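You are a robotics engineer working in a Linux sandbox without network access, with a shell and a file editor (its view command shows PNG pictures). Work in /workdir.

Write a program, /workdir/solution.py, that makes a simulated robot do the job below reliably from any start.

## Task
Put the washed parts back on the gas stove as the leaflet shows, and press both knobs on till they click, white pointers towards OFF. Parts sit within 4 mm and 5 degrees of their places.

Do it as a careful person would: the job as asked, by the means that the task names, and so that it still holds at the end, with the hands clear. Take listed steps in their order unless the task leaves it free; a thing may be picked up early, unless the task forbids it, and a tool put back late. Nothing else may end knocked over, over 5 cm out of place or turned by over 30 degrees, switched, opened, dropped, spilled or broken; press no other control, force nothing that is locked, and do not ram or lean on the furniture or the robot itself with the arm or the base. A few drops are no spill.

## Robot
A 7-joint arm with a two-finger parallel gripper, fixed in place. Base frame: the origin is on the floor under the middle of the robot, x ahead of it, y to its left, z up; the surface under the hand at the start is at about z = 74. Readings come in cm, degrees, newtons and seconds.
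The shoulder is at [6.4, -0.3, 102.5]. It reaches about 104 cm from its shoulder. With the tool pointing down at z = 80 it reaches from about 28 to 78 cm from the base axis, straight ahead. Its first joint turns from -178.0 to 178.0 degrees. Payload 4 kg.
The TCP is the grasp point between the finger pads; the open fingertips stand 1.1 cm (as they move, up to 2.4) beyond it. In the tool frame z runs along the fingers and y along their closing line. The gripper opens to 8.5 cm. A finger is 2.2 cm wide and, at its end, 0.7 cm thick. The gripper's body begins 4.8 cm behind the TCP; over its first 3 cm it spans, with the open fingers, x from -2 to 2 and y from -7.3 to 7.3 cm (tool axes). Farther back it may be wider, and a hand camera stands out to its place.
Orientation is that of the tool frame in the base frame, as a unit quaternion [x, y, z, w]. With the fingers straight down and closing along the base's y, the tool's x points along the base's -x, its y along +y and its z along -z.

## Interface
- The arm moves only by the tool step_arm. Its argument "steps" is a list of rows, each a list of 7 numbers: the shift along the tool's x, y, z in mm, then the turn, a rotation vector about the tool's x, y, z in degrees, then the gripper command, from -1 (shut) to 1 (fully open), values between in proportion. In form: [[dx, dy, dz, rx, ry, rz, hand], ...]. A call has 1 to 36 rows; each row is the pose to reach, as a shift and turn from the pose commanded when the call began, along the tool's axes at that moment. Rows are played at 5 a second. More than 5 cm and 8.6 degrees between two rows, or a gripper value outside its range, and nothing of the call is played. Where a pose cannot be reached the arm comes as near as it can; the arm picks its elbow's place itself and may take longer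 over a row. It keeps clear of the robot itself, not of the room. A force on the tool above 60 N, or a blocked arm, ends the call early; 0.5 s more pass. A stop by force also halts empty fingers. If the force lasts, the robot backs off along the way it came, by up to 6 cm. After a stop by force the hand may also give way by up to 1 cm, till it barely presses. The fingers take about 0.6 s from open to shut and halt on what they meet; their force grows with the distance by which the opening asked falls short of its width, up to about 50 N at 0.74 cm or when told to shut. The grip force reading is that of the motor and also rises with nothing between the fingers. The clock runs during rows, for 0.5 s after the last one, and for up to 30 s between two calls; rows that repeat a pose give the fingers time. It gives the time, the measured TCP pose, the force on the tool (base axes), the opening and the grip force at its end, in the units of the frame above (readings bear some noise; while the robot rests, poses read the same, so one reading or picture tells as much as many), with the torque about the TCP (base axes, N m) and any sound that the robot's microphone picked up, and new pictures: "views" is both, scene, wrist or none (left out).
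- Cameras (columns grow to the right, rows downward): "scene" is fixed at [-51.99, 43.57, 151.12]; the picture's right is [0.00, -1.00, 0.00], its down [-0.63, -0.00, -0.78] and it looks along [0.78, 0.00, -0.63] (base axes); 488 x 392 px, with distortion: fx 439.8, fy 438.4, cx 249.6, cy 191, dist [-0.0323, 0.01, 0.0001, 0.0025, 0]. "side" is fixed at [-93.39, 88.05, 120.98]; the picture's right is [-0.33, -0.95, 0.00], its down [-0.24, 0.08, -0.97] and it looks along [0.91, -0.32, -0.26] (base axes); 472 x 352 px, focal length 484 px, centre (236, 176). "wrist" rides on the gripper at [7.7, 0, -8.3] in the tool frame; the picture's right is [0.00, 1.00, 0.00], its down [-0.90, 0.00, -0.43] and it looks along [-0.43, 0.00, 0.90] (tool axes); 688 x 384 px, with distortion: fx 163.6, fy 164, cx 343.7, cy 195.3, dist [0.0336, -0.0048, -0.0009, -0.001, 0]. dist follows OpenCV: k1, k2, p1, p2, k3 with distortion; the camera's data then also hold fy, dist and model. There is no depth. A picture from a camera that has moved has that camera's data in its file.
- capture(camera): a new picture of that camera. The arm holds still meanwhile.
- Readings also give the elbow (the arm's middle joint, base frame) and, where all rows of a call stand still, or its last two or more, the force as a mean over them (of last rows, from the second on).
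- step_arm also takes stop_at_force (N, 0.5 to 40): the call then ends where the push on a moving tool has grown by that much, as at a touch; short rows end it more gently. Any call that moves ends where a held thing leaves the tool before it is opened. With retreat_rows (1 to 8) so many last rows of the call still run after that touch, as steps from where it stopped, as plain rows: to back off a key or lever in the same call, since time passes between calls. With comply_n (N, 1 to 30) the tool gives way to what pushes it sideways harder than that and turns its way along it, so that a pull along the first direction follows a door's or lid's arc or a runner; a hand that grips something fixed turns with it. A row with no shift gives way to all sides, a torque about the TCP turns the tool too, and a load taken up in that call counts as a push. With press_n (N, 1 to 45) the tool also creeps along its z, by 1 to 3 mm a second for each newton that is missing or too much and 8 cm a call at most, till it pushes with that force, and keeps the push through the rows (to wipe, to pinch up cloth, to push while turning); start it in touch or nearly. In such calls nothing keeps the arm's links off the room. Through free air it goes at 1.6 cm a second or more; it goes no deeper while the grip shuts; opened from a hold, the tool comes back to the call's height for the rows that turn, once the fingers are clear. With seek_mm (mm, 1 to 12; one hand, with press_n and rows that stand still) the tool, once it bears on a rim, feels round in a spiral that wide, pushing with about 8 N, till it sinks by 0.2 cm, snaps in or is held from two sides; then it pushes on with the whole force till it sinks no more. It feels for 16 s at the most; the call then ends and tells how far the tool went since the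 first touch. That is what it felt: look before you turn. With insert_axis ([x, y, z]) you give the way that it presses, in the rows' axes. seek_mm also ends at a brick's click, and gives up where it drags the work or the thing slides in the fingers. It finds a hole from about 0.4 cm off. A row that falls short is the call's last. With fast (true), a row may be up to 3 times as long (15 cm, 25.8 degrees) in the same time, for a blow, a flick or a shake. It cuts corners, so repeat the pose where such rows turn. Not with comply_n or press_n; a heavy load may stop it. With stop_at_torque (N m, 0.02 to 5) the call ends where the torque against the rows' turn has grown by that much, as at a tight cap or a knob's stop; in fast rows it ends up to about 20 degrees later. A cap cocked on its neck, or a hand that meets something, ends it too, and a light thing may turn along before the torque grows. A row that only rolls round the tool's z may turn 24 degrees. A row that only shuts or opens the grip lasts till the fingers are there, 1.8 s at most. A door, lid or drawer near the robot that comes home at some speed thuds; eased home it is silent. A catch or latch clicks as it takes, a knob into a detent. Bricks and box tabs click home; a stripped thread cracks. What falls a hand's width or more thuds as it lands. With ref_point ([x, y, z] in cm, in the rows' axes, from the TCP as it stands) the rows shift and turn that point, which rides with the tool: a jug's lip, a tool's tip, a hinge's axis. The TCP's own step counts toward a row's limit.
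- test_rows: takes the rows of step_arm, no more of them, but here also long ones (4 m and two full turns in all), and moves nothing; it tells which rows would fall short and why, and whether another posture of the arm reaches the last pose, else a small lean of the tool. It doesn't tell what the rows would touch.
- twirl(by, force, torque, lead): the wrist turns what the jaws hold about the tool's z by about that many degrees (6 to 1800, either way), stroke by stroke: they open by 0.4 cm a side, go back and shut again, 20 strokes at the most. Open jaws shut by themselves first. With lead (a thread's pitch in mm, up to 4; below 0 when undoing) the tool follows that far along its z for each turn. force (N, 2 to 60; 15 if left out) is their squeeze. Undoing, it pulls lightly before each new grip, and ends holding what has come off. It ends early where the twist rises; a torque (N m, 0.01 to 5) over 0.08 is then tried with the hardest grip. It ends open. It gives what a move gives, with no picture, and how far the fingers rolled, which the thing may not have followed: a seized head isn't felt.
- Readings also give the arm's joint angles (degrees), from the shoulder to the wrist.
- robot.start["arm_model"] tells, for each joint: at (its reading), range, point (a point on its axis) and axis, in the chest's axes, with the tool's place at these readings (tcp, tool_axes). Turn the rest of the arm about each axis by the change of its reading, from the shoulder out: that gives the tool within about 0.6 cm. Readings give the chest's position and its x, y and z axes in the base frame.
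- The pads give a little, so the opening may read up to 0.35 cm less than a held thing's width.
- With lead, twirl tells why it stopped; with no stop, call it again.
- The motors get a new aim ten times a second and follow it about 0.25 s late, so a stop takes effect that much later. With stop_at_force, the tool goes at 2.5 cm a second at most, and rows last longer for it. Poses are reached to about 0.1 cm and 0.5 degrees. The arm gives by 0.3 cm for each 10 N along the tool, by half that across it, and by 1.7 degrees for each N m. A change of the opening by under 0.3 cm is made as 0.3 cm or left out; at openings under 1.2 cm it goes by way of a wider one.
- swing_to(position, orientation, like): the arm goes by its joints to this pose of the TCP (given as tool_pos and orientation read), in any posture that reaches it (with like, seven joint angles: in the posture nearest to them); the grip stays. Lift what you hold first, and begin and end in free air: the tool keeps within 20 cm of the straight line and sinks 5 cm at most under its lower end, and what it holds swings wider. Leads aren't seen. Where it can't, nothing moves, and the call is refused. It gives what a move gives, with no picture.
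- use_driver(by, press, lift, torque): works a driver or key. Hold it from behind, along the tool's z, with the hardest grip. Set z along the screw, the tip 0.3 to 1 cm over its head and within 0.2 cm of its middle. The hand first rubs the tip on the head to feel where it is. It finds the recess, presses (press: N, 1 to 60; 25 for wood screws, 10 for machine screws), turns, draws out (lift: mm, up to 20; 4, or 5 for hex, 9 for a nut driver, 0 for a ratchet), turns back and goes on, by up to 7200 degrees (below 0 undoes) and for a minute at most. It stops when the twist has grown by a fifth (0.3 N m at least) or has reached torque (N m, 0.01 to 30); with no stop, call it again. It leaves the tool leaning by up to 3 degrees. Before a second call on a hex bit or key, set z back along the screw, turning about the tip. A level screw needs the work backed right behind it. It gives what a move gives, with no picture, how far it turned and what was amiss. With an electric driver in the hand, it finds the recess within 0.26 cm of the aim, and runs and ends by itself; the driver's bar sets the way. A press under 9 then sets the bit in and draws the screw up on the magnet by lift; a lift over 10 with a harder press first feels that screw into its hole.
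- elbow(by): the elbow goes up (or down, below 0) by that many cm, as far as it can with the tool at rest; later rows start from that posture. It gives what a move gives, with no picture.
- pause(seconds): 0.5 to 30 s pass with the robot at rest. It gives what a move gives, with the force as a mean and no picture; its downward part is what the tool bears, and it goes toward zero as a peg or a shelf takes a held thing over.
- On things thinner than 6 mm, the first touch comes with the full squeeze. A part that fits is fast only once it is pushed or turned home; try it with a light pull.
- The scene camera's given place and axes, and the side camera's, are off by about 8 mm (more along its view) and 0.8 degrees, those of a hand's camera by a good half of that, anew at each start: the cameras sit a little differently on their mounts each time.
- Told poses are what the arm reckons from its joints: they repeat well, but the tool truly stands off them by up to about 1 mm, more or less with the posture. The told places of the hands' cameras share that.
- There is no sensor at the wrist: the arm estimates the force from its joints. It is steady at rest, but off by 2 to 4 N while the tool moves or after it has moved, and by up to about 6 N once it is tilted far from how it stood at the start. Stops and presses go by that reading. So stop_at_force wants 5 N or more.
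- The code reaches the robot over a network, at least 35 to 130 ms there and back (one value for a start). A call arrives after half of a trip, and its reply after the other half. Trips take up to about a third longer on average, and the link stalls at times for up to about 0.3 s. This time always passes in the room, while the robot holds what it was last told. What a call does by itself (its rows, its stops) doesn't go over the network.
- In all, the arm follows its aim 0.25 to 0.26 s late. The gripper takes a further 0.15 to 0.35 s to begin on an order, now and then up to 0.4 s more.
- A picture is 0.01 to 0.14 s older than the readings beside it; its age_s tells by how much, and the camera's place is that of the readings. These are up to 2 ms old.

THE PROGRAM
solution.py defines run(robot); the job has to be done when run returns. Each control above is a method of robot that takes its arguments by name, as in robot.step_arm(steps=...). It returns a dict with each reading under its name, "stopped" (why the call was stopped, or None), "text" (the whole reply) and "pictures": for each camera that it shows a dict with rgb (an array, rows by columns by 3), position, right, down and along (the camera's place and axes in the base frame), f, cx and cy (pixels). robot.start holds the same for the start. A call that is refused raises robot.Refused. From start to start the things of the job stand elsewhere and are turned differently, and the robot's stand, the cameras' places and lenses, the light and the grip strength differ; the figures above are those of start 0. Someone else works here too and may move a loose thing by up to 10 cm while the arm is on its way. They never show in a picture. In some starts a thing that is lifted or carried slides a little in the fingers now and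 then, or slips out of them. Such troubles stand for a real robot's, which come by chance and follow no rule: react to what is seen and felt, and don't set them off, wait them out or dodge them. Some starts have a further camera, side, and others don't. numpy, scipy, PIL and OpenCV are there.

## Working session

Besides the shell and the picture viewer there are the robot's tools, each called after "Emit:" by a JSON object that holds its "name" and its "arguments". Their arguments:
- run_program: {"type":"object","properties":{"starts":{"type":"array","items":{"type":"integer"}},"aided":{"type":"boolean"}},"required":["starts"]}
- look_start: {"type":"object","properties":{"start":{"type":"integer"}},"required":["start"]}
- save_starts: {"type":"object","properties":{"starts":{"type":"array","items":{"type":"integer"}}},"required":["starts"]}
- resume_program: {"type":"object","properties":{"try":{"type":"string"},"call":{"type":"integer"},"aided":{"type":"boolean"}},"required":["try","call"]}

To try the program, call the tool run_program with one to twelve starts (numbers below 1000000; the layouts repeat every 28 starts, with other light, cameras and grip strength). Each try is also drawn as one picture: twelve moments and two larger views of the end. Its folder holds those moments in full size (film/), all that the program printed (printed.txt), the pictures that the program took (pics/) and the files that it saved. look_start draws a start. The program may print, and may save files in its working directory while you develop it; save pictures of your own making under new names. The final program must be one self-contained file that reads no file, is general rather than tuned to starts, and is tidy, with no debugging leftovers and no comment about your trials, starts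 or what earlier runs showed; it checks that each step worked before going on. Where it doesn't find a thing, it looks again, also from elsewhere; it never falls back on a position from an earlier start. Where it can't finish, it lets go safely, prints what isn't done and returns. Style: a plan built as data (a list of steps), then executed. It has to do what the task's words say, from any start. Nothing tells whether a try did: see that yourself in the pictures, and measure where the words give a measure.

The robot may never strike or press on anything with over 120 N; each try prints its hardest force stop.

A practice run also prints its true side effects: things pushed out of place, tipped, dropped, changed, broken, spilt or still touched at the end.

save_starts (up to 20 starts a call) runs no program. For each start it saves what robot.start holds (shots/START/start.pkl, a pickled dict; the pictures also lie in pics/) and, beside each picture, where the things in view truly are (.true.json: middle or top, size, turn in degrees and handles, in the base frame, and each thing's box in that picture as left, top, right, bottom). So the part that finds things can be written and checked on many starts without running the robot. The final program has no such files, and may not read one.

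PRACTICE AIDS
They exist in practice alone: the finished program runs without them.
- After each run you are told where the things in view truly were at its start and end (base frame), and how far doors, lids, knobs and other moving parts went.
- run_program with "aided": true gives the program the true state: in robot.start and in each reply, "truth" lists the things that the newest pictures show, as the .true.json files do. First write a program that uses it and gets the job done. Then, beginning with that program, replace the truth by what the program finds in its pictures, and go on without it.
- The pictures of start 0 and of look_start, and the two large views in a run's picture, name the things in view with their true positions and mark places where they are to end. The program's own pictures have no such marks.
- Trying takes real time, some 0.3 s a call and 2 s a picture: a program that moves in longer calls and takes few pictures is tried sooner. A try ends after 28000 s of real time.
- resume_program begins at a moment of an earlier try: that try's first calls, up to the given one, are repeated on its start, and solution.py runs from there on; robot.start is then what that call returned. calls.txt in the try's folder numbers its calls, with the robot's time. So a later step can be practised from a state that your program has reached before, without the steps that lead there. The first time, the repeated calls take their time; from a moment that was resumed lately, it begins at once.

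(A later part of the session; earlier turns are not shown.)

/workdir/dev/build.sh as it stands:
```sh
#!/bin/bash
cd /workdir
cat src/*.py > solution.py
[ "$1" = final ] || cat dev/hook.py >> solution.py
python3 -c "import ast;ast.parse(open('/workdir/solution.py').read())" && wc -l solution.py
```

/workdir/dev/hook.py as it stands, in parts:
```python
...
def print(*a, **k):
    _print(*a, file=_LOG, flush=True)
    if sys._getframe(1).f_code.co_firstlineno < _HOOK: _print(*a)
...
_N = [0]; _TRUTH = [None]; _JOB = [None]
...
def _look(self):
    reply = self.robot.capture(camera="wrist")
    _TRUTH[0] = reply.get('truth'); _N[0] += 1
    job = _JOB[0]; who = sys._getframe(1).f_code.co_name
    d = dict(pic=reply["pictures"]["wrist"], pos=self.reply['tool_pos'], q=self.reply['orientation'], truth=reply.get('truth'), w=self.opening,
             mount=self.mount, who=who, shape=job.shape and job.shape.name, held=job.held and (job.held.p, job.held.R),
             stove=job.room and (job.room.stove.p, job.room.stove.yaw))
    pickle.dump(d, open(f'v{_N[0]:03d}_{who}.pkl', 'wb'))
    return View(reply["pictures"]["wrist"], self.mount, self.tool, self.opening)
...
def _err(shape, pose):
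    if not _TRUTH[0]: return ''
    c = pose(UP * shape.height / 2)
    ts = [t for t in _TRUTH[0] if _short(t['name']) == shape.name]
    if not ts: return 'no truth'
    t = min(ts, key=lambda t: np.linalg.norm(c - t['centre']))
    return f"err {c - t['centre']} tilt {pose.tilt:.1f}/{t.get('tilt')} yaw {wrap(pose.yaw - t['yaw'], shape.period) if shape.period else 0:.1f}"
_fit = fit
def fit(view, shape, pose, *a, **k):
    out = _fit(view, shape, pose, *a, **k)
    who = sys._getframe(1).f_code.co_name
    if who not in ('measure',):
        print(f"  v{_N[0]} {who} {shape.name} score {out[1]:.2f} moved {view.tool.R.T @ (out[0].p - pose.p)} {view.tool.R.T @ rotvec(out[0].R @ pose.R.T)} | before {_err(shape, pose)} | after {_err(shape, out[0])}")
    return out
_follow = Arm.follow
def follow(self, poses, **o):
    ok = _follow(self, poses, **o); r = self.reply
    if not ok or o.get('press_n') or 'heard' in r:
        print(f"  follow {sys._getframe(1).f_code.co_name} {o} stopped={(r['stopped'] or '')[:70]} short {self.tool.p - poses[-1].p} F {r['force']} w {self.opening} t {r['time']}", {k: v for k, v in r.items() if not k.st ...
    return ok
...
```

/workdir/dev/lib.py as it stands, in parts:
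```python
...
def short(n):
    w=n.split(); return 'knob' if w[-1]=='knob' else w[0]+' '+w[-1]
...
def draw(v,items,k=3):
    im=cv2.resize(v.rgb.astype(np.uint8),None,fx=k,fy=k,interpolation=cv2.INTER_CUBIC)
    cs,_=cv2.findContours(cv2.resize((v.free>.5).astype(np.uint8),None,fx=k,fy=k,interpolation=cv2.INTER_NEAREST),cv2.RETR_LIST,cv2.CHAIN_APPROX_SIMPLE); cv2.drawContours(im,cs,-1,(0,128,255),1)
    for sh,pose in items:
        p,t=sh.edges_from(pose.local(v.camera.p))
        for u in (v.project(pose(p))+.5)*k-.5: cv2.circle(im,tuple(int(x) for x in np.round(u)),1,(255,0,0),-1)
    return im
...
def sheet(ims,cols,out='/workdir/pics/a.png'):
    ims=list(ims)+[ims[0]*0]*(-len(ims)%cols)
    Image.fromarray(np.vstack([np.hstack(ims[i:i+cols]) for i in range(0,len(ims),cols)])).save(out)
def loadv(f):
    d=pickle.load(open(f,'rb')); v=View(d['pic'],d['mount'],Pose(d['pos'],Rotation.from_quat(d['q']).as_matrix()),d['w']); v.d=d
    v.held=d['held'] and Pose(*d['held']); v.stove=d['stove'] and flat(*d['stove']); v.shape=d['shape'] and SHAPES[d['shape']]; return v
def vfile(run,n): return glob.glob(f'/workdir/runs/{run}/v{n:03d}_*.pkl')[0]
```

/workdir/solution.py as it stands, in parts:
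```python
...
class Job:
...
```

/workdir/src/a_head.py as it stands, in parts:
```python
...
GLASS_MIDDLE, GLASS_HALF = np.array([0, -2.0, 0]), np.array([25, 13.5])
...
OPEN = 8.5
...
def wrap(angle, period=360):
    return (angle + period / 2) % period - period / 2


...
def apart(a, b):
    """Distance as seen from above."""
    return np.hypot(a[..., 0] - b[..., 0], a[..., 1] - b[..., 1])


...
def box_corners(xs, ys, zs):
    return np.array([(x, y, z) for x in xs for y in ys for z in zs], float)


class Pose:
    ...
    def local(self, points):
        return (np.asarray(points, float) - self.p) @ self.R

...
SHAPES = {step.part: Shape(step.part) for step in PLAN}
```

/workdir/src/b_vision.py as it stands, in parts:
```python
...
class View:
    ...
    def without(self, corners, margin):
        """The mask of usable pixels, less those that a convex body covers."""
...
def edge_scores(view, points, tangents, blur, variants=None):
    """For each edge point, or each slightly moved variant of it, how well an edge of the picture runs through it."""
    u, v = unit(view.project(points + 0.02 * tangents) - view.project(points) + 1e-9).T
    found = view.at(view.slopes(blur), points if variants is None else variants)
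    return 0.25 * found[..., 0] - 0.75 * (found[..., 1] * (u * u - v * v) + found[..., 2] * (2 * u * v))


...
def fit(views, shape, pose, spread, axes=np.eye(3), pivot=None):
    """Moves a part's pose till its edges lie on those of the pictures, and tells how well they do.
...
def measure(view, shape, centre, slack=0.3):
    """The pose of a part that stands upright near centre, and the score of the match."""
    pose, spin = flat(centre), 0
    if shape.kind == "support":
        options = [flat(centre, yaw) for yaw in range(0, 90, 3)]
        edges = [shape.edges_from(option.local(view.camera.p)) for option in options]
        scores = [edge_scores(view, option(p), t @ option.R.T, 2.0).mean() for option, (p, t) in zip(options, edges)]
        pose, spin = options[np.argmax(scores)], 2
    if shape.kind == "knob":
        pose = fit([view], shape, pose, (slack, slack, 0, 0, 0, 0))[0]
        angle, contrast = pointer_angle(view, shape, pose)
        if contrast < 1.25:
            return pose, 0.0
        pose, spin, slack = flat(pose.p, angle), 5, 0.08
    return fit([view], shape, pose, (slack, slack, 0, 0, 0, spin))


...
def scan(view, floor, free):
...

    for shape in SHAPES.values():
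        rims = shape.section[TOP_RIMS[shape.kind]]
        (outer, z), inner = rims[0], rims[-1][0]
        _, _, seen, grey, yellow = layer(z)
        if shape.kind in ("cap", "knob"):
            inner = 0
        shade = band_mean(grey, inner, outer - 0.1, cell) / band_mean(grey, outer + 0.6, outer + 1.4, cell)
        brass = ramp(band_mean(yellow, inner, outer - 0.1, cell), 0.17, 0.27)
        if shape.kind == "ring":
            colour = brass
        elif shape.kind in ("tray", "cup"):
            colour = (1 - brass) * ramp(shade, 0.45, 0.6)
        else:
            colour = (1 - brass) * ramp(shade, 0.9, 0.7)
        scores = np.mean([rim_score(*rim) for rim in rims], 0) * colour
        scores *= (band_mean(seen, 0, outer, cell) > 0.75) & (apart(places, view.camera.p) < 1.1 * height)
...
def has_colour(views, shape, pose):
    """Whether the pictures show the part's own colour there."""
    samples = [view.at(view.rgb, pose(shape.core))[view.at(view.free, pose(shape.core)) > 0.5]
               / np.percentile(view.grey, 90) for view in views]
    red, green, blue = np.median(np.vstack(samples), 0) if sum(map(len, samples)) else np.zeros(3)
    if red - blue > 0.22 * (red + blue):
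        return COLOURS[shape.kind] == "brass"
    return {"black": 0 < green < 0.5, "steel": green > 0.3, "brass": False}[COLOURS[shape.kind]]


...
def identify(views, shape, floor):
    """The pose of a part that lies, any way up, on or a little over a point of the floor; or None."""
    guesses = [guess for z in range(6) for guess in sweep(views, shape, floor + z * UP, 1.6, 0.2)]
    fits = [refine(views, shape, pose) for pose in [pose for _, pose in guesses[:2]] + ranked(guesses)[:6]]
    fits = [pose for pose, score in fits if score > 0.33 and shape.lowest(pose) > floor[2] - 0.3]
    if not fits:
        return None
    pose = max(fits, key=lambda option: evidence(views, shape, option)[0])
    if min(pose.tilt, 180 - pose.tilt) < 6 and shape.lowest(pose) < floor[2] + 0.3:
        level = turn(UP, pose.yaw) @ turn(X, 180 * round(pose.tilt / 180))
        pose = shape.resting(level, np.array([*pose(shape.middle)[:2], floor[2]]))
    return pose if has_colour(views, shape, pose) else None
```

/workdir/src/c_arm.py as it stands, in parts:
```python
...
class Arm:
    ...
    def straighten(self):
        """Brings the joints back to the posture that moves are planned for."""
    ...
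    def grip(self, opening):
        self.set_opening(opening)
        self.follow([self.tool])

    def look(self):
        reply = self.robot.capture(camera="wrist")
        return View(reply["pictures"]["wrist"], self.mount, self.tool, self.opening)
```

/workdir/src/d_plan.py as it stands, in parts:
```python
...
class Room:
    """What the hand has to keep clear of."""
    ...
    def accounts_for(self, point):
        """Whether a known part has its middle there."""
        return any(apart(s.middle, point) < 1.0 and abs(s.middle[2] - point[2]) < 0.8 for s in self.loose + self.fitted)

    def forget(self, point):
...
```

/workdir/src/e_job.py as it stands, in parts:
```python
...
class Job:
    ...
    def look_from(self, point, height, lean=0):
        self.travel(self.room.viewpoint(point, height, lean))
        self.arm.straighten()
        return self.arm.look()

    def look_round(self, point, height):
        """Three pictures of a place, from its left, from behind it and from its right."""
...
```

```bash
cd /workdir; python3 - <<'E'
p='src/b_vision.py'; s=open(p).read()
s=s.replace('"black": 0 < green < 0.5, "steel": green > 0.3,','"black": 0 < green < 0.68, "steel": green > 0.33,')
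s=s.replace("if score > 0.33 and shape","if score > 0.35 and shape")
s=s.replace("scores = [edge_scores(view, option(p), t @ option.R.T, 2.0).mean() for option, (p, t) in zip(options, edges)]","scores = [edge_scores(view, option(p), t @ option.R.T, 2.0).mean() for option, (p, t) in zip(options, edges)]")
open(p,'w').write(s)
p='src/d_plan.py'; s=open(p).read()
s=s.replace('''        return any(apart(s.middle, point) < 1.0 and abs(s.middle[2] - point[2]) < 0.8 for s in self.loose + self.fitted)
''','''        return (any(apart(s.middle, point) < 1.6 for s in self.loose)
                or any(apart(s.middle, point) < 1.0 and point[2] < s.middle[2] + 0.5 for s in self.fitted
                       if s.shape.kind != "support"))
''')
open(p,'w').write(s)
p='dev/hook.py'; s=open(p).read()
s=s.replace('''def fit(view, shape, pose, *a, **k):
    out = _fit(view, shape, pose, *a, **k)
    who = sys._getframe(1).f_code.co_name
    if who not in ('measure',):''','''def fit(views, shape, pose, *a, **k):
    out = _fit(views, shape, pose, *a, **k); view = views[0]
    who = sys._getframe(1).f_code.co_name
    if who not in ('measure', 'refine'):''')
s=s.replace("wrap(pose.yaw - t['yaw'], shape.period) if","wrap(pose.yaw - t['yaw'] - 90, shape.period) if")
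s=s.replace('''    ok = _follow(self, poses, **o); r = self.reply
''','''    try: ok = _follow(self, poses, **o)
    except Dropped:
        print(f"  DROP at tool {_JOB[0].room.stove.local(self.tool.p)} {self.reply['stopped'][:20]} w {self.opening} t {self.reply['time']}"); raise
    r = self.reply
''')
s=s.replace("who = sys._getframe(1).f_code.co_name\n    d = dict","who = sys._getframe(1).f_code.co_name\n    for k in (2, 3, 4):\n        if who in ('look_from', 'look_round', '<listcomp>'): who = sys._getframe(k).f_code.co_name\n    d = dict")
s+='''_search = Job.search
def search(self):
    import time; t = time.time()
    out = _search(self)
    print(f"  SEARCH v{_N[0]} {time.time() - t:.0f}s ->", out and (self.room.stove.local(out(self.shape.middle)), _err(self.shape, out)))
    return out
Job.search = search
_sd = Job.set_down
def sd(self, goal):
    print(f"  SET DOWN at {self.room.stove.local(goal.p)} tilt {goal.tilt:.0f}")
    return _sd(self, goal)
Job.set_down = sd
_sc = scan
def scan(view, floor, free):
    out = _sc(view, floor, free)
    print(f"  v{_N[0]} scan", [(s.shape.name, round(float(s.score), 2)) for s in out])
    return out
'''
open(p,'w').write(s)
E
grep -n "pose or self.search\|def __bool__" src/*.py; dev/build.sh
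cat > /tmp/t16.py <<'E'
exec(open('/workdir/dev/lib.py').read())
from collections import defaultdict
R=defaultdict(list); miss=[]; false=[]
for r in sorted(glob.glob('runs/009*'))[int(sys.argv[1])::2]:
    for f in sorted(glob.glob(r+'/v*inspect*'))[:24]:
        v=loadv(f); room=Room(v.stove)
        free=v.without(room.stove(GLASS_MIDDLE + box_corners((-25, 25), (-13.5, 13.5), (0, -7))), 1)
        found=scan(v,room.counter,free); T=[t for t in v.d['truth'] or [] if short(t['name']) in SHAPES and t['centre'][2]<80]
        if not T: continue
        h=v.camera.p[2]-74
        for s in found:
            ts=[t for t in T if short(t['name'])==s.shape.name and apart(s.middle,np.array(t['centre']))<1]
            if ts: R[s.shape.kind,h>32].append(s.score)
            else: false.append((f[5:24],s.shape.name,round(s.score,2),room.stove.local(s.middle).round()))
        for t in T:
            c=np.array(t['centre'])
            if apart(c,v.camera.p)<0.35*h and not any(apart(s.middle,c)<1 and s.shape.name==short(t['name']) for s in found): miss.append((f[5:24],t['name'],round(h),round(apart(c,v.camera.p))))
for k in sorted(R): print(k,len(R[k]),np.percentile(R[k],[0,10,50,90]))
print('miss',miss); print('false',false)
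E
export OMP_NUM_THREADS=1; (python3 /tmp/t16.py 0 > /tmp/o0 2>&1 &  python3 /tmp/t16.py 1 > /tmp/o1 2>&1; wait); cat /tmp/o0 /tmp/o1
```

```text
src/e_job.py:122:        return pose or self.search()
1472 solution.py
('cap', np.False_) 20 [0.69 0.85 0.98 1.  ]
('cap', np.True_) 16 [0.71 0.96 0.98 1.  ]
('cup', np.False_) 9 [0.94 1.   1.18 1.22]
('cup', np.True_) 9 [0.77 0.78 0.9  1.03]
('knob', np.False_) 9 [1.1  1.14 1.16 1.21]
('knob', np.True_) 17 [0.91 0.92 1.01 1.07]
('ring', np.False_) 18 [0.91 0.95 1.05 1.18]
('ring', np.True_) 14 [0.71 0.83 0.97 1.14]
('support', np.False_) 7 [0.93 0.98 1.05 1.12]
('support', np.True_) 17 [0.76 0.85 0.96 1.08]
('tray', np.False_) 6 [1.05 1.09 1.16 1.19]
('tray', np.True_) 10 [0.84 0.97 1.11 1.2 ]
miss [('009_start2/v064_ins', 'stove knob', 35, 10), ('009_start2/v068_ins', 'small pan support', 35, 7), ('009_start5/v020_ins', 'stove knob', 36, 11), ('009_start5/v066_ins', 'stove knob', 36, 11)]
false [('009_start0/v021_ins', 'large ring', np.float32(0.67), array([ 14., -21.,  -7.])), ('009_start2/v065_ins', 'large tray', np.float32(0.67), array([-38.,   9.,  -7.]))]
('cap', np.False_) 21 [0.76 0.86 0.97 1.01]
('cap', np.True_) 21 [0.83 0.84 0.98 1.01]
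('cup', np.False_) 11 [0.94 1.05 1.19 1.23]
('cup', np.True_) 12 [0.7  0.72 0.88 0.97]
('knob', np.False_) 4 [0.75 0.88 1.18 1.2 ]
('knob', np.True_) 24 [0.8  0.86 1.06 1.13]
('ring', np.False_) 19 [0.91 0.94 1.04 1.14]
('ring', np.True_) 17 [0.89 0.92 1.   1.16]
('support', np.False_) 4 [1.03 1.05 1.1  1.11]
('support', np.True_) 21 [0.67 0.88 0.99 1.11]
('tray', np.False_) 7 [1.   1.08 1.17 1.18]
('tray', np.True_) 15 [0.88 0.96 1.11 1.26]
miss [('009_start6/v029_ins', 'large pan support', 36, 5)]
false [('009_start1/v020_ins', 'large ring', np.float32(0.81), array([ 16., -26.,  -7.])), ('009_start1/v061_ins', 'knob', np.float32(0.68), array([-39., -12.,  -7.])), ('009_start3/v016_ins', 'knob', np.float32(0.67), array([-47., -16.,  -7.])), ('009_start3/v018_ins', 'large cup', np.float32(0.82), array([-12., -23.,  -7.])), ('009_start6/v032_ins', 'small tray', np.float32(0.67), array([36.,  4., -7.])), ('009_start6/v034_ins', 'small cap', np.float32(0.68), array([-50., -28.,  -7.])), ('009_start6/v049_ins', 'small cup', np.float32(0.66), array([  9., -28.,  -7.]))]
```

```bash
cd /workdir; cat > /tmp/t17.py <<'E'
exec(open('/workdir/dev/lib.py').read())
ims=[]
_m=measure
def measure(view,shape,c,**k):
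    o=_m(view,shape,c,**k)
    if shape.kind=='support': print('   ',shape.name,room.stove.local(c),round(o[1],2),round(o[0].yaw))
    return o
for r,n in (('009_start2',68),('009_start6',29),('009_start1',20),('009_start3',18)):
    v=loadv(vfile(r,n)); room=Room(v.stove); print(r,n,[(t['name'],room.stove.local(t['centre']),t['yaw']) for t in v.d['truth'] if 'support' in t['name']])
    free=v.without(room.stove(GLASS_MIDDLE + box_corners((-25, 25), (-13.5, 13.5), (0, -7))), 1)
    found=scan(v,room.counter,free); print([(s.shape.name,round(float(s.score),2)) for s in found])
    ims.append(draw(v,[(s.shape,s.pose) for s in found],2)[:,200:1176])
sheet(ims,2)
E
python3 /tmp/t17.py
```

```text
009_start2 68 [('large pan support', array([-37.78,  10.57,  -4.35]), -114.0), ('small pan support', array([34.82, -2.39, -4.35]), -45.0)]
    large support [35.68 -1.52 -7.75] 0.25 54
    small support [35.7  -2.11 -7.75] 0.3 39
[('knob', 1.03)]
009_start6 29 [('large pan support', array([-36.72,  -2.26,  -4.29]), -41.0), ('small pan support', array([36.13,  5.28, -4.29]), -62.0)]
[]
009_start1 20 [('large pan support', array([-37.88,   2.76,  -4.31]), -36.0), ('small pan support', array([40.65,  7.43, -4.31]), 82.0)]
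    large support [41.31  7.21 -7.75] 0.36 82
    large support [ 37.14 -16.1   -7.75] 0.25 88
    small support [40.59  7.35 -7.75] 0.6 82
    small support [ 36.56 -16.4   -7.75] 0.33 86
[('large tray', 1.12), ('knob', 1.06), ('small support', 0.97), ('small cap', 0.95), ('large ring', 0.81)]
009_start3 18 [('large pan support', array([-41.85,   4.49,  -4.33]), -94.0), ('small pan support', array([39.94,  4.13, -4.33]), -25.0)]
    large support [ 38.41 -20.93  -7.75] 0.25 0
    small support [ 38.55 -21.09  -7.75] 0.25 0
    small support [-35.4  -20.62  -7.75] 0.27 4
    small support [ -6.42 -40.99  -7.75] 0.16 40
[('small tray', 1.23), ('large ring', 1.15), ('large cup', 1.02), ('small cap', 1.01), ('large tray', 1.01), ('large cap', 0.99), ('small cup', 0.87), ('large cup', 0.82)]
```

View /workdir/pics/a.png

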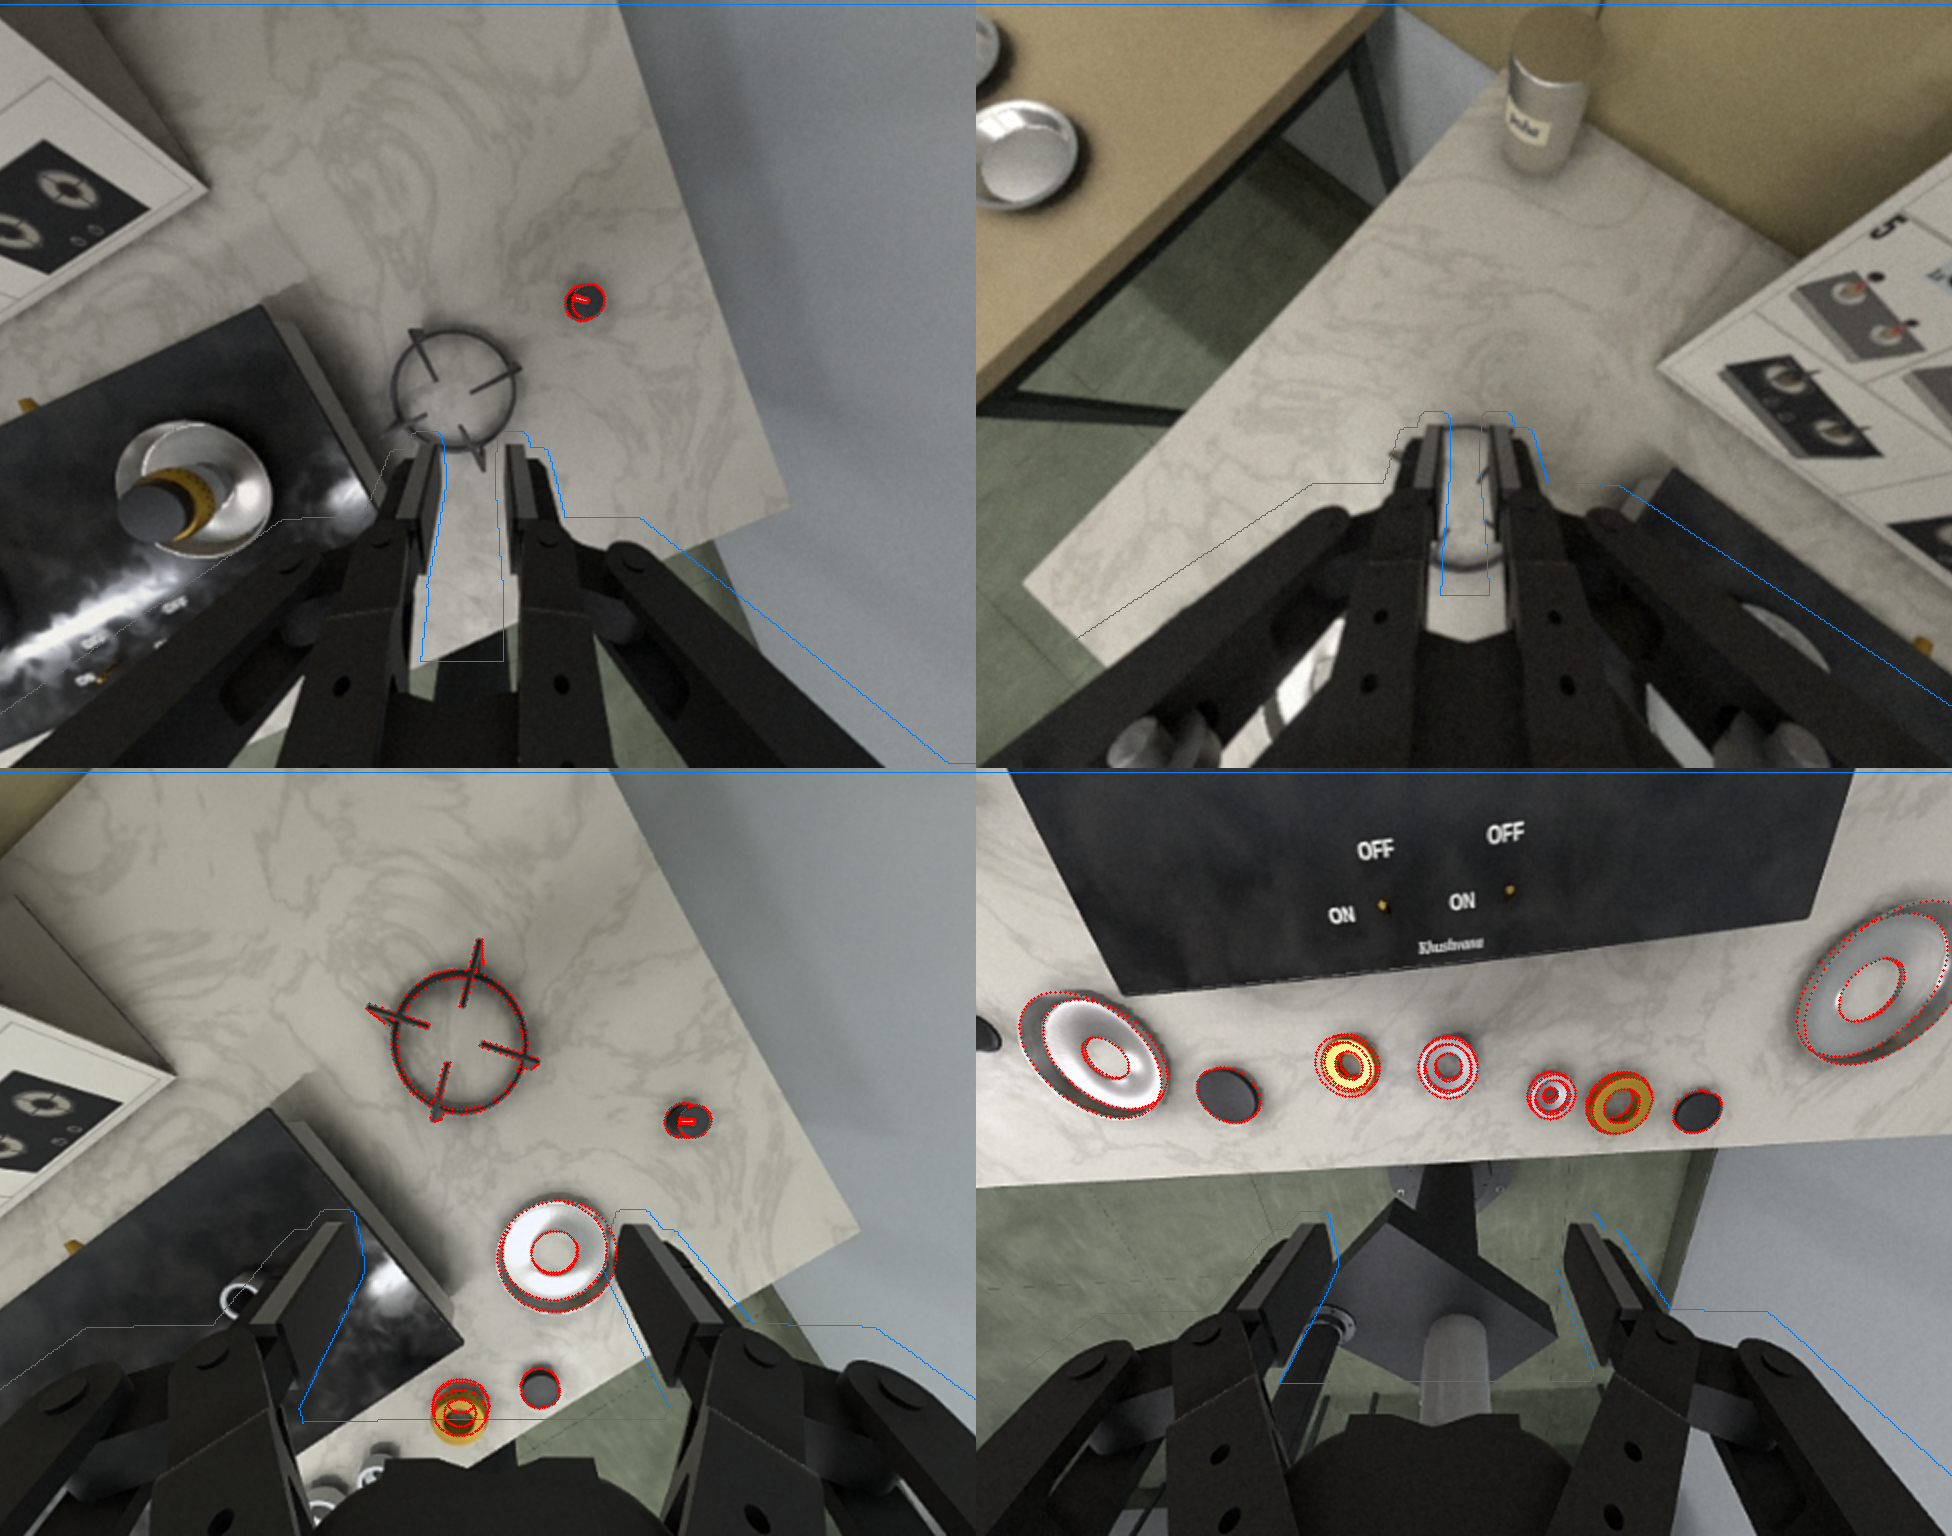

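```bash
cd /workdir; python3 - <<'E'
p='src/b_vision.py'; s=open(p).read()
s=s.replace("cell), 0.17, 0.27)","cell), 0.10, 0.19)").replace("red - blue > 0.22 *","red - blue > 0.15 *")
open(p,'w').write(s)
p='src/e_job.py'; s=open(p).read()
s=s.replace('''        self.arm.straighten()
        return self.arm.look()''','''        self.arm.straighten()
        if self.arm.opening < OPEN - 0.5:
            self.arm.grip(OPEN)
        return self.arm.look()''')
open(p,'w').write(s)
E
dev/build.sh
```

```text
1474 solution.py
```

Emit:
{"name": "run_program", "arguments": {"starts": [1,6,7,8], "aided": true}}

```text
start 1: the program ran to its end; ended at 908 s after 516 calls; force stops 0; side effects: none; picture: runs/012_start1/film.png
truly, at the start (base frame, cm): gas stove middle [52.4, 38.1, 78.8], turned -45.0 degrees; large drip tray middle [66.3, 1.3, 74.8], turned -67.0 degrees; large burner cup middle [29.2, 23.8, 75.2], turned 151.0 degrees; large brass burner ring middle [44.3, 9.0, 74.9], turned -41.0 degrees; large burner cap middle [8.4, 44.2, 74.8], turned -38.0 degrees; large pan support middle [28.4, 67.7, 77.4], turned -36.0 degrees; small drip tray middle [0.2, 59.4, 74.8], turned 130.0 degrees; small burner cup middle [35.5, 17.5, 75.2], turned -90.0 degrees; small brass burner ring middle [22.8, 35.3, 74.9], turned 103.0 degrees; small burner cap middle [49.5, 0.0, 74.8], turned -46.0 degrees; small pan support middle [86.8, 15.0, 77.4], turned 82.0 degrees; stove knob middle [15.5, 57.1, 75.1], turned -106.0 degrees; stove knob middle [83.1, -9.2, 75.1], turned 6.0 degrees
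truly, at the end (base frame, cm): gas stove middle [52.4, 38.2, 78.8], turned -46.0 degrees; large drip tray middle [43.6, 48.4, 82.6], turned -23.0 degrees; large burner cup middle [43.6, 48.5, 83.8], turned 145.0 degrees; large brass burner ring middle [43.6, 48.4, 85.3], turned -14.0 degrees; large burner cap middle [43.6, 48.4, 86.3], turned -69.0 degrees; large pan support middle [43.5, 48.4, 85.2], turned -46.0 degrees; small drip tray middle [62.4, 29.2, 82.6], turned 69.0 degrees; small burner cup middle [62.5, 29.2, 83.8], turned -98.0 degrees; small brass burner ring middle [62.5, 29.1, 85.3], turned 74.0 degrees; small burner cap middle [62.5, 29.2, 86.3], turned -16.0 degrees; small pan support middle [62.5, 29.1, 85.2], turned 134.0 degrees; stove knob middle [41.7, 33.6, 83.0], turned -44.0 degrees; stove knob middle [47.5, 27.6, 83.0], turned -48.0 degrees
left brass ring: it is no longer where it was seen
left knob: it slipped out of the fingers
right knob: it slipped out of the fingers
All parts are back on the stove.

start 6: the program ran to its end; ended at 669 s after 425 calls; force stops 0; side effects: none; picture: runs/012_start6/film.png
truly, at the start (base frame, cm): gas stove middle [42.3, 55.7, 78.8], turned -45.0 degrees; large drip tray middle [41.6, 15.9, 74.8], turned 39.0 degrees; large burner cup middle [18.1, 39.5, 75.2], turned -34.0 degrees; large brass burner ring middle [34.9, 29.0, 74.9], turned -47.0 degrees; large burner cap middle [9.8, 56.7, 74.8], turned -12.0 degrees; large pan support middle [15.6, 80.9, 77.4], turned -41.0 degrees; small drip tray middle [0.2, 65.1, 74.8], turned 130.0 degrees; small burner cup middle [26.0, 31.0, 75.2], turned -40.0 degrees; small brass burner ring middle [21.7, 48.3, 74.9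], turned -51.0 degrees; small burner cap middle [30.8, 21.9, 74.8], turned -42.0 degrees; small pan support middle [72.1, 34.3, 77.4], turned -62.0 degrees; stove knob middle [-12.0, 72.0, 75.1], turned 13.0 degrees; stove knob middle [70.0, 16.3, 75.1], turned 153.0 degrees
truly, at the end (base frame, cm): gas stove middle [42.3, 55.7, 78.8], turned -45.0 degrees; large drip tray middle [33.5, 65.9, 82.6], turned 125.0 degrees; large burner cup middle [33.5, 66.0, 83.8], turned -109.0 degrees; large brass burner ring middle [33.5, 66.0, 85.3], turned -91.0 degrees; large burner cap middle [33.5, 66.0, 86.3], turned -27.0 degrees; large pan support middle [33.5, 65.9, 85.2], turned -45.0 degrees; small drip tray middle [52.4, 46.7, 82.6], turned 81.0 degrees; small burner cup middle [52.4, 46.7, 83.8], turned -50.0 degrees; small brass burner ring middle [52.4, 46.7, 85.3], turned -82.0 degrees; small burner cap middle [52.4, 46.7, 86.3], turned -40.0 degrees; small pan support middle [52.4, 46.8, 85.2], turned -45.0 degrees; stove knob middle [31.5, 51.0, 83.0], turned -46.0 degrees; stove knob middle [37.4, 45.0, 83.0], turned -45.0 degrees
right knob: it slipped out of the fingers
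All parts are back on the stove.

start 7: the program ran to its end; ended at 1061 s after 485 calls; force stops 0; side effects: none; picture: runs/012_start7/film.png
truly, at the start (base frame, cm): gas stove middle [46.4, 46.4, 78.8], turned -45.0 degrees; large drip tray middle [62.3, 13.1, 74.8], turned -151.0 degrees; large burner cup middle [30.1, 34.4, 75.2], turned -18.0 degrees; large brass burner ring middle [41.9, 22.6, 74.9], turned -46.0 degrees; large burner cap middle [16.7, 45.5, 74.8], turned -64.0 degrees; large pan support middle [25.3, 78.5, 77.4], turned 168.0 degrees; small drip tray middle [7.9, 63.9, 74.8], turned -51.0 degrees; small burner cup middle [28.8, 23.9, 75.2], turned 33.0 degrees; small brass burner ring middle [20.0, 37.2, 74.9], turned -42.0 degrees; small burner cap middle [42.8, 12.5, 74.8], turned -45.0 degrees; small pan support middle [79.2, 26.1, 77.4], turned 71.0 degrees; stove knob middle [-1.0, 77.8, 75.1], turned 37.0 degrees; stove knob middle [73.9, 7.5, 75.1], turned 105.0 degrees
truly, at the end (base frame, cm): gas stove middle [46.4, 46.4, 78.8], turned -45.0 degrees; large drip tray middle [37.5, 56.5, 82.6], turned -108.0 degrees; large burner cup middle [37.5, 56.6, 83.8], turned -18.0 degrees; large brass burner ring middle [37.5, 56.7, 85.3], turned -15.0 degrees; large burner cap middle [37.6, 56.7, 86.3], turned -80.0 degrees; large pan support middle [37.4, 56.6, 85.2], turned 136.0 degrees; small drip tray middle [56.6, 37.4, 82.6], turned -112.0 degrees; small burner cup middle [56.6, 37.4, 83.8], turned 19.0 degrees; small brass burner ring middle [56.6, 37.5, 85.3], turned -72.0 degrees; small burner cap middle [56.6, 37.5, 86.3], turned -30.0 degrees; small pan support middle [56.6, 37.5, 85.2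], turned 135.0 degrees; stove knob middle [41.6, 35.6, 83.0], turned -44.0 degrees; stove knob middle [35.6, 41.6, 83.0], turned -44.0 degrees
All parts are back on the stove.

start 8: the program ran to its end; ended at 743 s after 460 calls; force stops 0; side effects: none; picture: runs/012_start8/film.png
truly, at the start (base frame, cm): gas stove middle [54.9, 41.1, 78.8], turned -45.0 degrees; large drip tray middle [65.9, -1.5, 74.8], turned -37.0 degrees; large burner cup middle [39.4, 29.1, 75.2], turned -51.0 degrees; large brass burner ring middle [48.0, 13.5, 74.9], turned -69.0 degrees; large burner cap middle [24.2, 40.9, 74.8], turned -42.0 degrees; large pan support middle [27.4, 69.2, 77.4], turned 81.0 degrees; small drip tray middle [15.5, 49.9, 74.8], turned -153.0 degrees; small burner cup middle [37.7, 18.9, 75.2], turned 115.0 degrees; small brass burner ring middle [27.5, 31.7, 74.9], turned -21.0 degrees; small burner cap middle [55.6, 5.2, 74.8], turned 114.0 degrees; small pan support middle [82.1, 12.5, 77.4], turned 91.0 degrees; stove knob middle [6.1, 58.8, 75.1], turned 108.0 degrees; stove knob middle [70.7, -13.9, 75.1], turned 38.0 degrees
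truly, at the end (base frame, cm): gas stove middle [54.9, 41.1, 78.8], turned -45.0 degrees; large drip tray middle [46.0, 51.3, 82.6], turned 8.0 degrees; large burner cup middle [46.0, 51.3, 83.8], turned 120.0 degrees; large brass burner ring middle [45.9, 51.2, 85.3], turned -39.0 degrees; large burner cap middle [46.0, 51.2, 86.3], turned -56.0 degrees; large pan support middle [46.0, 51.4, 85.2], turned 45.0 degrees; small drip tray middle [65.1, 32.2, 82.6], turned 177.0 degrees; small burner cup middle [65.1, 32.1, 83.8], turned 115.0 degrees; small brass burner ring middle [65.1, 32.2, 85.3], turned -45.0 degrees; small burner cap middle [65.1, 32.3, 86.3], turned 129.0 degrees; small pan support middle [65.1, 32.2, 85.2], turned 135.0 degrees; stove knob middle [44.1, 36.3, 83.0], turned -45.0 degrees; stove knob middle [50.1, 30.4, 83.0], turned -49.0 degrees
left burner cup: it slipped out of the fingers
right pan support: it is no longer where it was seen
left knob: it slipped out of the fingers
All parts are back on the stove.
```

```bash
cd /workdir; for s in 1 8; do echo "### $s"; sed -n '/== left knob/,$p' runs/012_start$s/log.txt | grep -v " scan" | cut -c1-250; done
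```

```text
### 1
== left knob t=523.1 joints [27.9, 39.4, 13.6, 71.2, -9.2, 70.5, 6.3]
  v95 take knob score 0.67 moved [ 0.02  0.04 -0.  ] [0.01 0.01 2.23] | before err [-0.04 -0.09 -0.05] tilt 0.0/0 yaw 2.5 | after err [ 0.   -0.11 -0.05] tilt 0.0/0 yaw 0.2
  grip w 3.28 f 48.9 tilt 180
  v96 measure_held knob score 0.56 moved [-0.07  0.07  0.05] [-0.02  0.8   0.25] | before err [-0.08  0.03  0.  ] tilt 0.0/0 yaw -0.8 | after err [-0.11 -0.08 -0.04] tilt 0.8/0 yaw -1.0
  DROP at tool [-39.31 -14.05  11.12] stopped in row 7: th w 0.0 t 547.4
left knob: it slipped out of the fingers
  SEARCH v102 67s -> (array([-40.02, -13.8 ,  -6.65]), 'err [-0.   -0.09 -0.05] tilt 0.0/0 yaw 0.4')
  v103 take knob score 0.67 moved [-0.01  0.01 -0.  ] [-0.    0.    1.33] | before err [-0.   -0.09 -0.05] tilt 0.0/0 yaw 0.4 | after err [-0.01 -0.1  -0.05] tilt 0.0/0 yaw -0.9
  grip w 3.28 f 48.7 tilt 180
  v104 measure_held knob score 0.61 moved [-0.04  0.02  0.09] [ 0.05  0.33 -0.14] | before err [-0.03 -0.02 -0.05] tilt 0.0/0 yaw -1.9 | after err [-0.06 -0.07 -0.13] tilt 0.3/0 yaw -1.7
  v105 measure_held knob score 0.64 moved [-0.05  0.03  0.09] [ 0.1   0.26 -0.1 ] | before err [ 0.   -0.09 -0.05] tilt 0.1/0 yaw -1.8 | after err [ 0.04 -0.15 -0.14] tilt 0.3/0 yaw -1.7
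  follow feel {'stop_at_force': 7} stopped=stopped in row 14: the force on the tool changed by as much as was ask short [0.02 0.03 0.79] F [-0.3, 1.1, 2.6] w 3.28 t 621.1 {}
  follow press {'press_n': 18, 'insert_axis': [-0.004294850380375314, 0.0012482471529362815, 0.9999899980196078]} stopped= short [ 0.04  0.07 -0.04] F [-2.6, -1.9, 18.1] w 3.28 t 623.3 {'mean force': [-2.19, -1.45, 16.23]}
  follow press {'press_n': 30, 'insert_axis': [-0.005543069812473807, -0.0030465879914823558, 0.9999799961392547]} stopped= short [-0.01 -0.04 -0.11] F [-6.5, -4.7, 29.7] w 3.28 t 626.5 {'mean force': [-5.56, -3.82, 27.35], 'heard': 'snap'}
  v108 check knob score 0.59 moved [ 0.1  -0.01 -0.09] [-0.26 -0.85 -0.62] | before err [-0.1  -0.17 -0.1 ] tilt 0.0/0 yaw -1.5 | after err [-0.04 -0.06 -0.  ] tilt 0.9/0 yaw -0.8
== right knob t=638.3 joints [44.8, 24.6, 13.9, 106.3, -7.6, 49.5, 7.8]
  v110 take knob score 0.68 moved [0.06 0.03 0.02] [ 0.61 -0.   -2.12] | before err [-0.1   0.03 -0.05] tilt 0.0/0 yaw -1.2 | after err [-0.02  0.04 -0.05] tilt 0.0/0 yaw 1.0
  grip w 3.28 f 48.7 tilt 164
  v111 measure_held knob score 0.70 moved [-0.12  0.01  0.08] [-0.06 -0.3  -0.03] | before err [-0.01  0.01 -0.08] tilt 0.2/0 yaw 1.1 | after err [-0.07 -0.06 -0.18] tilt 0.4/0 yaw 1.1
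  DROP at tool [39.4  -8.91 12.87] stopped in row 15: t w 0.0 t 664.2
right knob: it slipped out of the fingers
  SEARCH v117 56s -> (array([ 44.91, -13.37,  -6.65]), 'err [-0.02 -0.02 -0.05] tilt 180.0/180 yaw -91.0')
  v118 take knob score 0.66 moved [-0.01  0.01 -0.03] [0. 0. 0.] | before err [-0.02 -0.02 -0.05] tilt 180.0/180 yaw -91.0 | after err [-0.05 -0.03 -0.05] tilt 180.0/180 yaw -91.0
  grip w 3.41 f 48.7 tilt 115
  v119 measure_held knob score 0.67 moved [-0.07  0.01  0.05] [-0.    3.38 -0.01] | before err [-0.07 -0.02 -0.06] tilt 179.9/180 yaw -90.9 | after err [ 0.01 -0.03 -0.13] tilt 176.6/180 yaw -90.9
  SET DOWN at [39.78 -6.44 -5.95] tilt 95
  follow feel {'stop_at_force': 6} stopped=stopped in row 13: the force on the tool changed by as much as was ask short [ 0.01 -0.03  0.6 ] F [0.9, -0.4, 3.3] w 3.41 t 732.7 {}
  SEARCH v125 53s -> (array([40.35, -7.67, -6.08]), 'err [-0.06  0.03 -0.07] tilt 95.1/94 yaw 110.4')
  v126 take knob score 0.54 moved [-0.02 -0.02  0.01] [0. 0. 0.] | before err [-0.06  0.03 -0.07] tilt 95.1/94 yaw 110.4 | after err [-0.05  0.05 -0.07] tilt 95.1/94 yaw 110.4
  grip w 3.45 f 48.9 tilt 159
  v127 measure_held knob score 0.43 moved [-0.12 -0.    0.32] [-0.05  1.52 -0.11] | before err [ 0.01  0.09 -0.  ] tilt 95.3/94 yaw 109.6 | after err [-0.02  0.3  -0.23] tilt 93.7/94 yaw 108.1
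  SET DOWN at [-39.13 -14.91  -7.43] tilt 10
  SEARCH v133 57s -> (array([-38.89, -14.85,  -6.65]), 'err [ 0.04 -0.03 -0.05] tilt 0.0/0 yaw 1.5')
  v134 take knob score 0.67 moved [-0.02 -0.    0.  ] [0.   0.   0.32] | before err [ 0.04 -0.03 -0.05] tilt 0.0/0 yaw 1.5 | after err [ 0.04 -0.04 -0.05] tilt 0.0/0 yaw 1.1
  grip w 3.28 f 48.1 tilt 180
  v135 measure_held knob score 0.63 moved [-0.08  0.01  0.11] [ 0.14  0.7  -0.01] | before err [-0.07 -0.02  0.  ] tilt 0.0/0 yaw 2.1 | after err [-0.01 -0.1  -0.11] tilt 0.7/0 yaw 2.2
  v136 measure_held knob score 0.57 moved [-0.2  -0.    0.22] [ 0.13 -1.45  0.06] | before err [-0.05  0.01 -0.06] tilt 0.1/0 yaw 1.6 | after err [-0.22  0.02 -0.28] tilt 1.6/0 yaw 1.5
  follow feel {'stop_at_force': 7} stopped=stopped in row 15: the force on the tool changed by as much as was ask short [-0.08  0.09  0.58] F [-2.4, 1.0, 1.6] w 3.28 t 887.7 {}
  follow press {'press_n': 18, 'insert_axis': [-0.020161669235859943, -0.0030550407172147947, 0.9997920652914986]} stopped= short [ 0.01  0.03 -0.03] F [-6.5, -0.6, 19.3] w 3.28 t 889.9 {'mean force': [-5.72, -0.17, 16.22]}
  follow press {'press_n': 30, 'insert_axis': [-0.02037337191896219, -0.006966997695654523, 0.9997681664564845]} stopped= short [-0.05  0.02 -0.1 ] F [-10.9, -3.1, 30.1] w 3.24 t 893.1 {'mean force': [-9.7, -2.57, 27.45], 'heard': 'snap'}
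  v139 check knob score 0.57 moved [ 0.07 -0.07 -0.11] [ 0.9  -0.56  1.65] | before err [-0.01 -0.15 -0.1 ] tilt 0.0/0 yaw 2.5 | after err [ 0.02 -0.06  0.01] tilt 1.1/0 yaw 0.9
All parts are back on the stove.
### 8
== left knob t=573.5 joints [22.0, 44.4, -0.6, 60.6, 0.4, 74.9, -0.4]
  v103 take knob score 0.66 moved [-0.04 -0.01 -0.  ] [ 0.    0.   -0.27] | before err [ 0.    0.02 -0.  ] tilt 0.0/0 yaw 0.1 | after err [ 0.03 -0.01 -0.  ] tilt 0.0/0 yaw 0.3
  grip w 3.28 f 44.1 tilt 180
  DROP at tool [-46.93 -22.95  -2.36] stopped in row 3: th w 0.0 t 597.2
left knob: it slipped out of the fingers
  SEARCH v109 48s -> (array([-46.7 , -23.3 ,  -6.65]), 'err [-0.02 -0.05 -0.  ] tilt 0.0/0 yaw 0.8')
  v110 take knob score 0.65 moved [-0.01  0.01  0.  ] [ 0.   -0.    0.56] | before err [-0.02 -0.05 -0.  ] tilt 0.0/0 yaw 0.8 | after err [-0.   -0.05 -0.  ] tilt 0.0/0 yaw 0.3
  grip w 3.36 f 44.2 tilt 180
  v111 measure_held knob score 0.64 moved [-0.06 -0.02  0.13] [-0.07  1.51  0.01] | before err [ 0.1   0.07 -0.02] tilt 0.0/0 yaw 0.1 | after err [ 0.15 -0.   -0.15] tilt 1.5/0 yaw 0.2
  v112 measure_held knob score 0.58 moved [-0.04  0.01  0.13] [ 0.14  0.31 -0.13] | before err [-0.04 -0.07  0.03] tilt 0.2/0 yaw 0.7 | after err [-0.09 -0.06 -0.11] tilt 0.2/0 yaw 0.8
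  follow feel {'stop_at_force': 7} stopped=stopped in row 13: the force on the tool changed by as much as was ask short [-0.04 -0.01  0.79] F [-0.3, -0.8, 0.7] w 3.36 t 666.1 {}
  follow press {'press_n': 18, 'insert_axis': [0.007408709829527748, -0.005003076972259299, 0.9999600393213081]} stopped= short [ 0.03  0.   -0.02] F [-4.3, -4.5, 17.7] w 3.36 t 668.2 {'mean force': [-3.92, -4.31, 15.93]}
  follow press {'press_n': 30, 'insert_axis': [0.005686461386609443, -0.0027613104835889843, 0.999980019461045]} stopped= short [-0.03 -0.05 -0.11] F [-7.7, -8.8, 28.6] w 3.36 t 671.3 {'mean force': [-6.92, -7.34, 27.39], 'heard': 'snap'}
  v115 check knob score 0.57 moved [-0.04  0.01 -0.06] [-0.12 -0.69  0.55] | before err [ 0.07  0.01 -0.05] tilt 0.0/0 yaw -0.1 | after err [ 0.06 -0.01  0.  ] tilt 0.7/0 yaw -0.7
== right knob t=683.5 joints [39.6, 28.7, 5.7, 98.4, -3.3, 53.0, 3.0]
  v117 take knob score 0.63 moved [-0.06 -0.02  0.  ] [ 0.  -0.   0.1] | before err [ 0.06 -0.02 -0.  ] tilt 0.0/0 yaw 2.1 | after err [ 0.02 -0.05 -0.  ] tilt 0.0/0 yaw 2.0
  grip w 3.24 f 44.2 tilt 180
  v118 measure_held knob score 0.61 moved [-0.13  0.02  0.17] [ 0.1   0.97 -0.07] | before err [0.04 0.07 0.04] tilt 0.0/0 yaw 2.0 | after err [-0.04 -0.06 -0.13] tilt 1.0/0 yaw 2.0
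  v119 measure_held knob score 0.54 moved [-0.06  0.02  0.56] [ 0.08 -0.28  0.19] | before err [0.05 0.02 0.47] tilt 0.3/0 yaw 2.9 | after err [-0.01  0.04 -0.09] tilt 0.5/0 yaw 2.7
  follow feel {'stop_at_force': 7} stopped=stopped in row 14: the force on the tool changed by as much as was ask short [-0.05  0.01  0.69] F [-2.1, 0.5, 0.0] w 3.16 t 719.3 {}
  follow press {'press_n': 18, 'insert_axis': [-0.0037037518746367037, -0.005128425745377564, 0.9999799905355233]} stopped= short [ 0.03  0.03 -0.02] F [-6.8, -1.2, 18.0] w 3.16 t 721.5 {'mean force': [-6.05, -1.0, 15.64]}
  follow press {'press_n': 30, 'insert_axis': [-0.0019084160147077927, 0.0005955057302438977, 0.9999980016586234]} stopped= short [ 0.01  0.   -0.02] F [-10.2, -3.4, 29.6] w 3.16 t 724.6 {'mean force': [-9.65, -3.06, 27.77]}
  follow press {'press_n': 45, 'insert_axis': [-0.004412320125015738, -0.0007174016869930478, 0.9999900083330504]} stopped= short [ 0.11 -0.12 -1.27] F [-10.4, -7.1, 42.3] w 3.36 t 727.7 {'mean force': [-10.71, -5.71, 35.36], 'heard': 'snap'}
  v122 check knob score 0.56 moved [-0.03  0.01 -0.08] [ 0.38 -0.59  2.16] | before err [ 0.   -0.04 -0.05] tilt 0.0/0 yaw 3.9 | after err [-0.   -0.06  0.03] tilt 0.7/0 yaw 1.7
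All parts are back on the stove.
```

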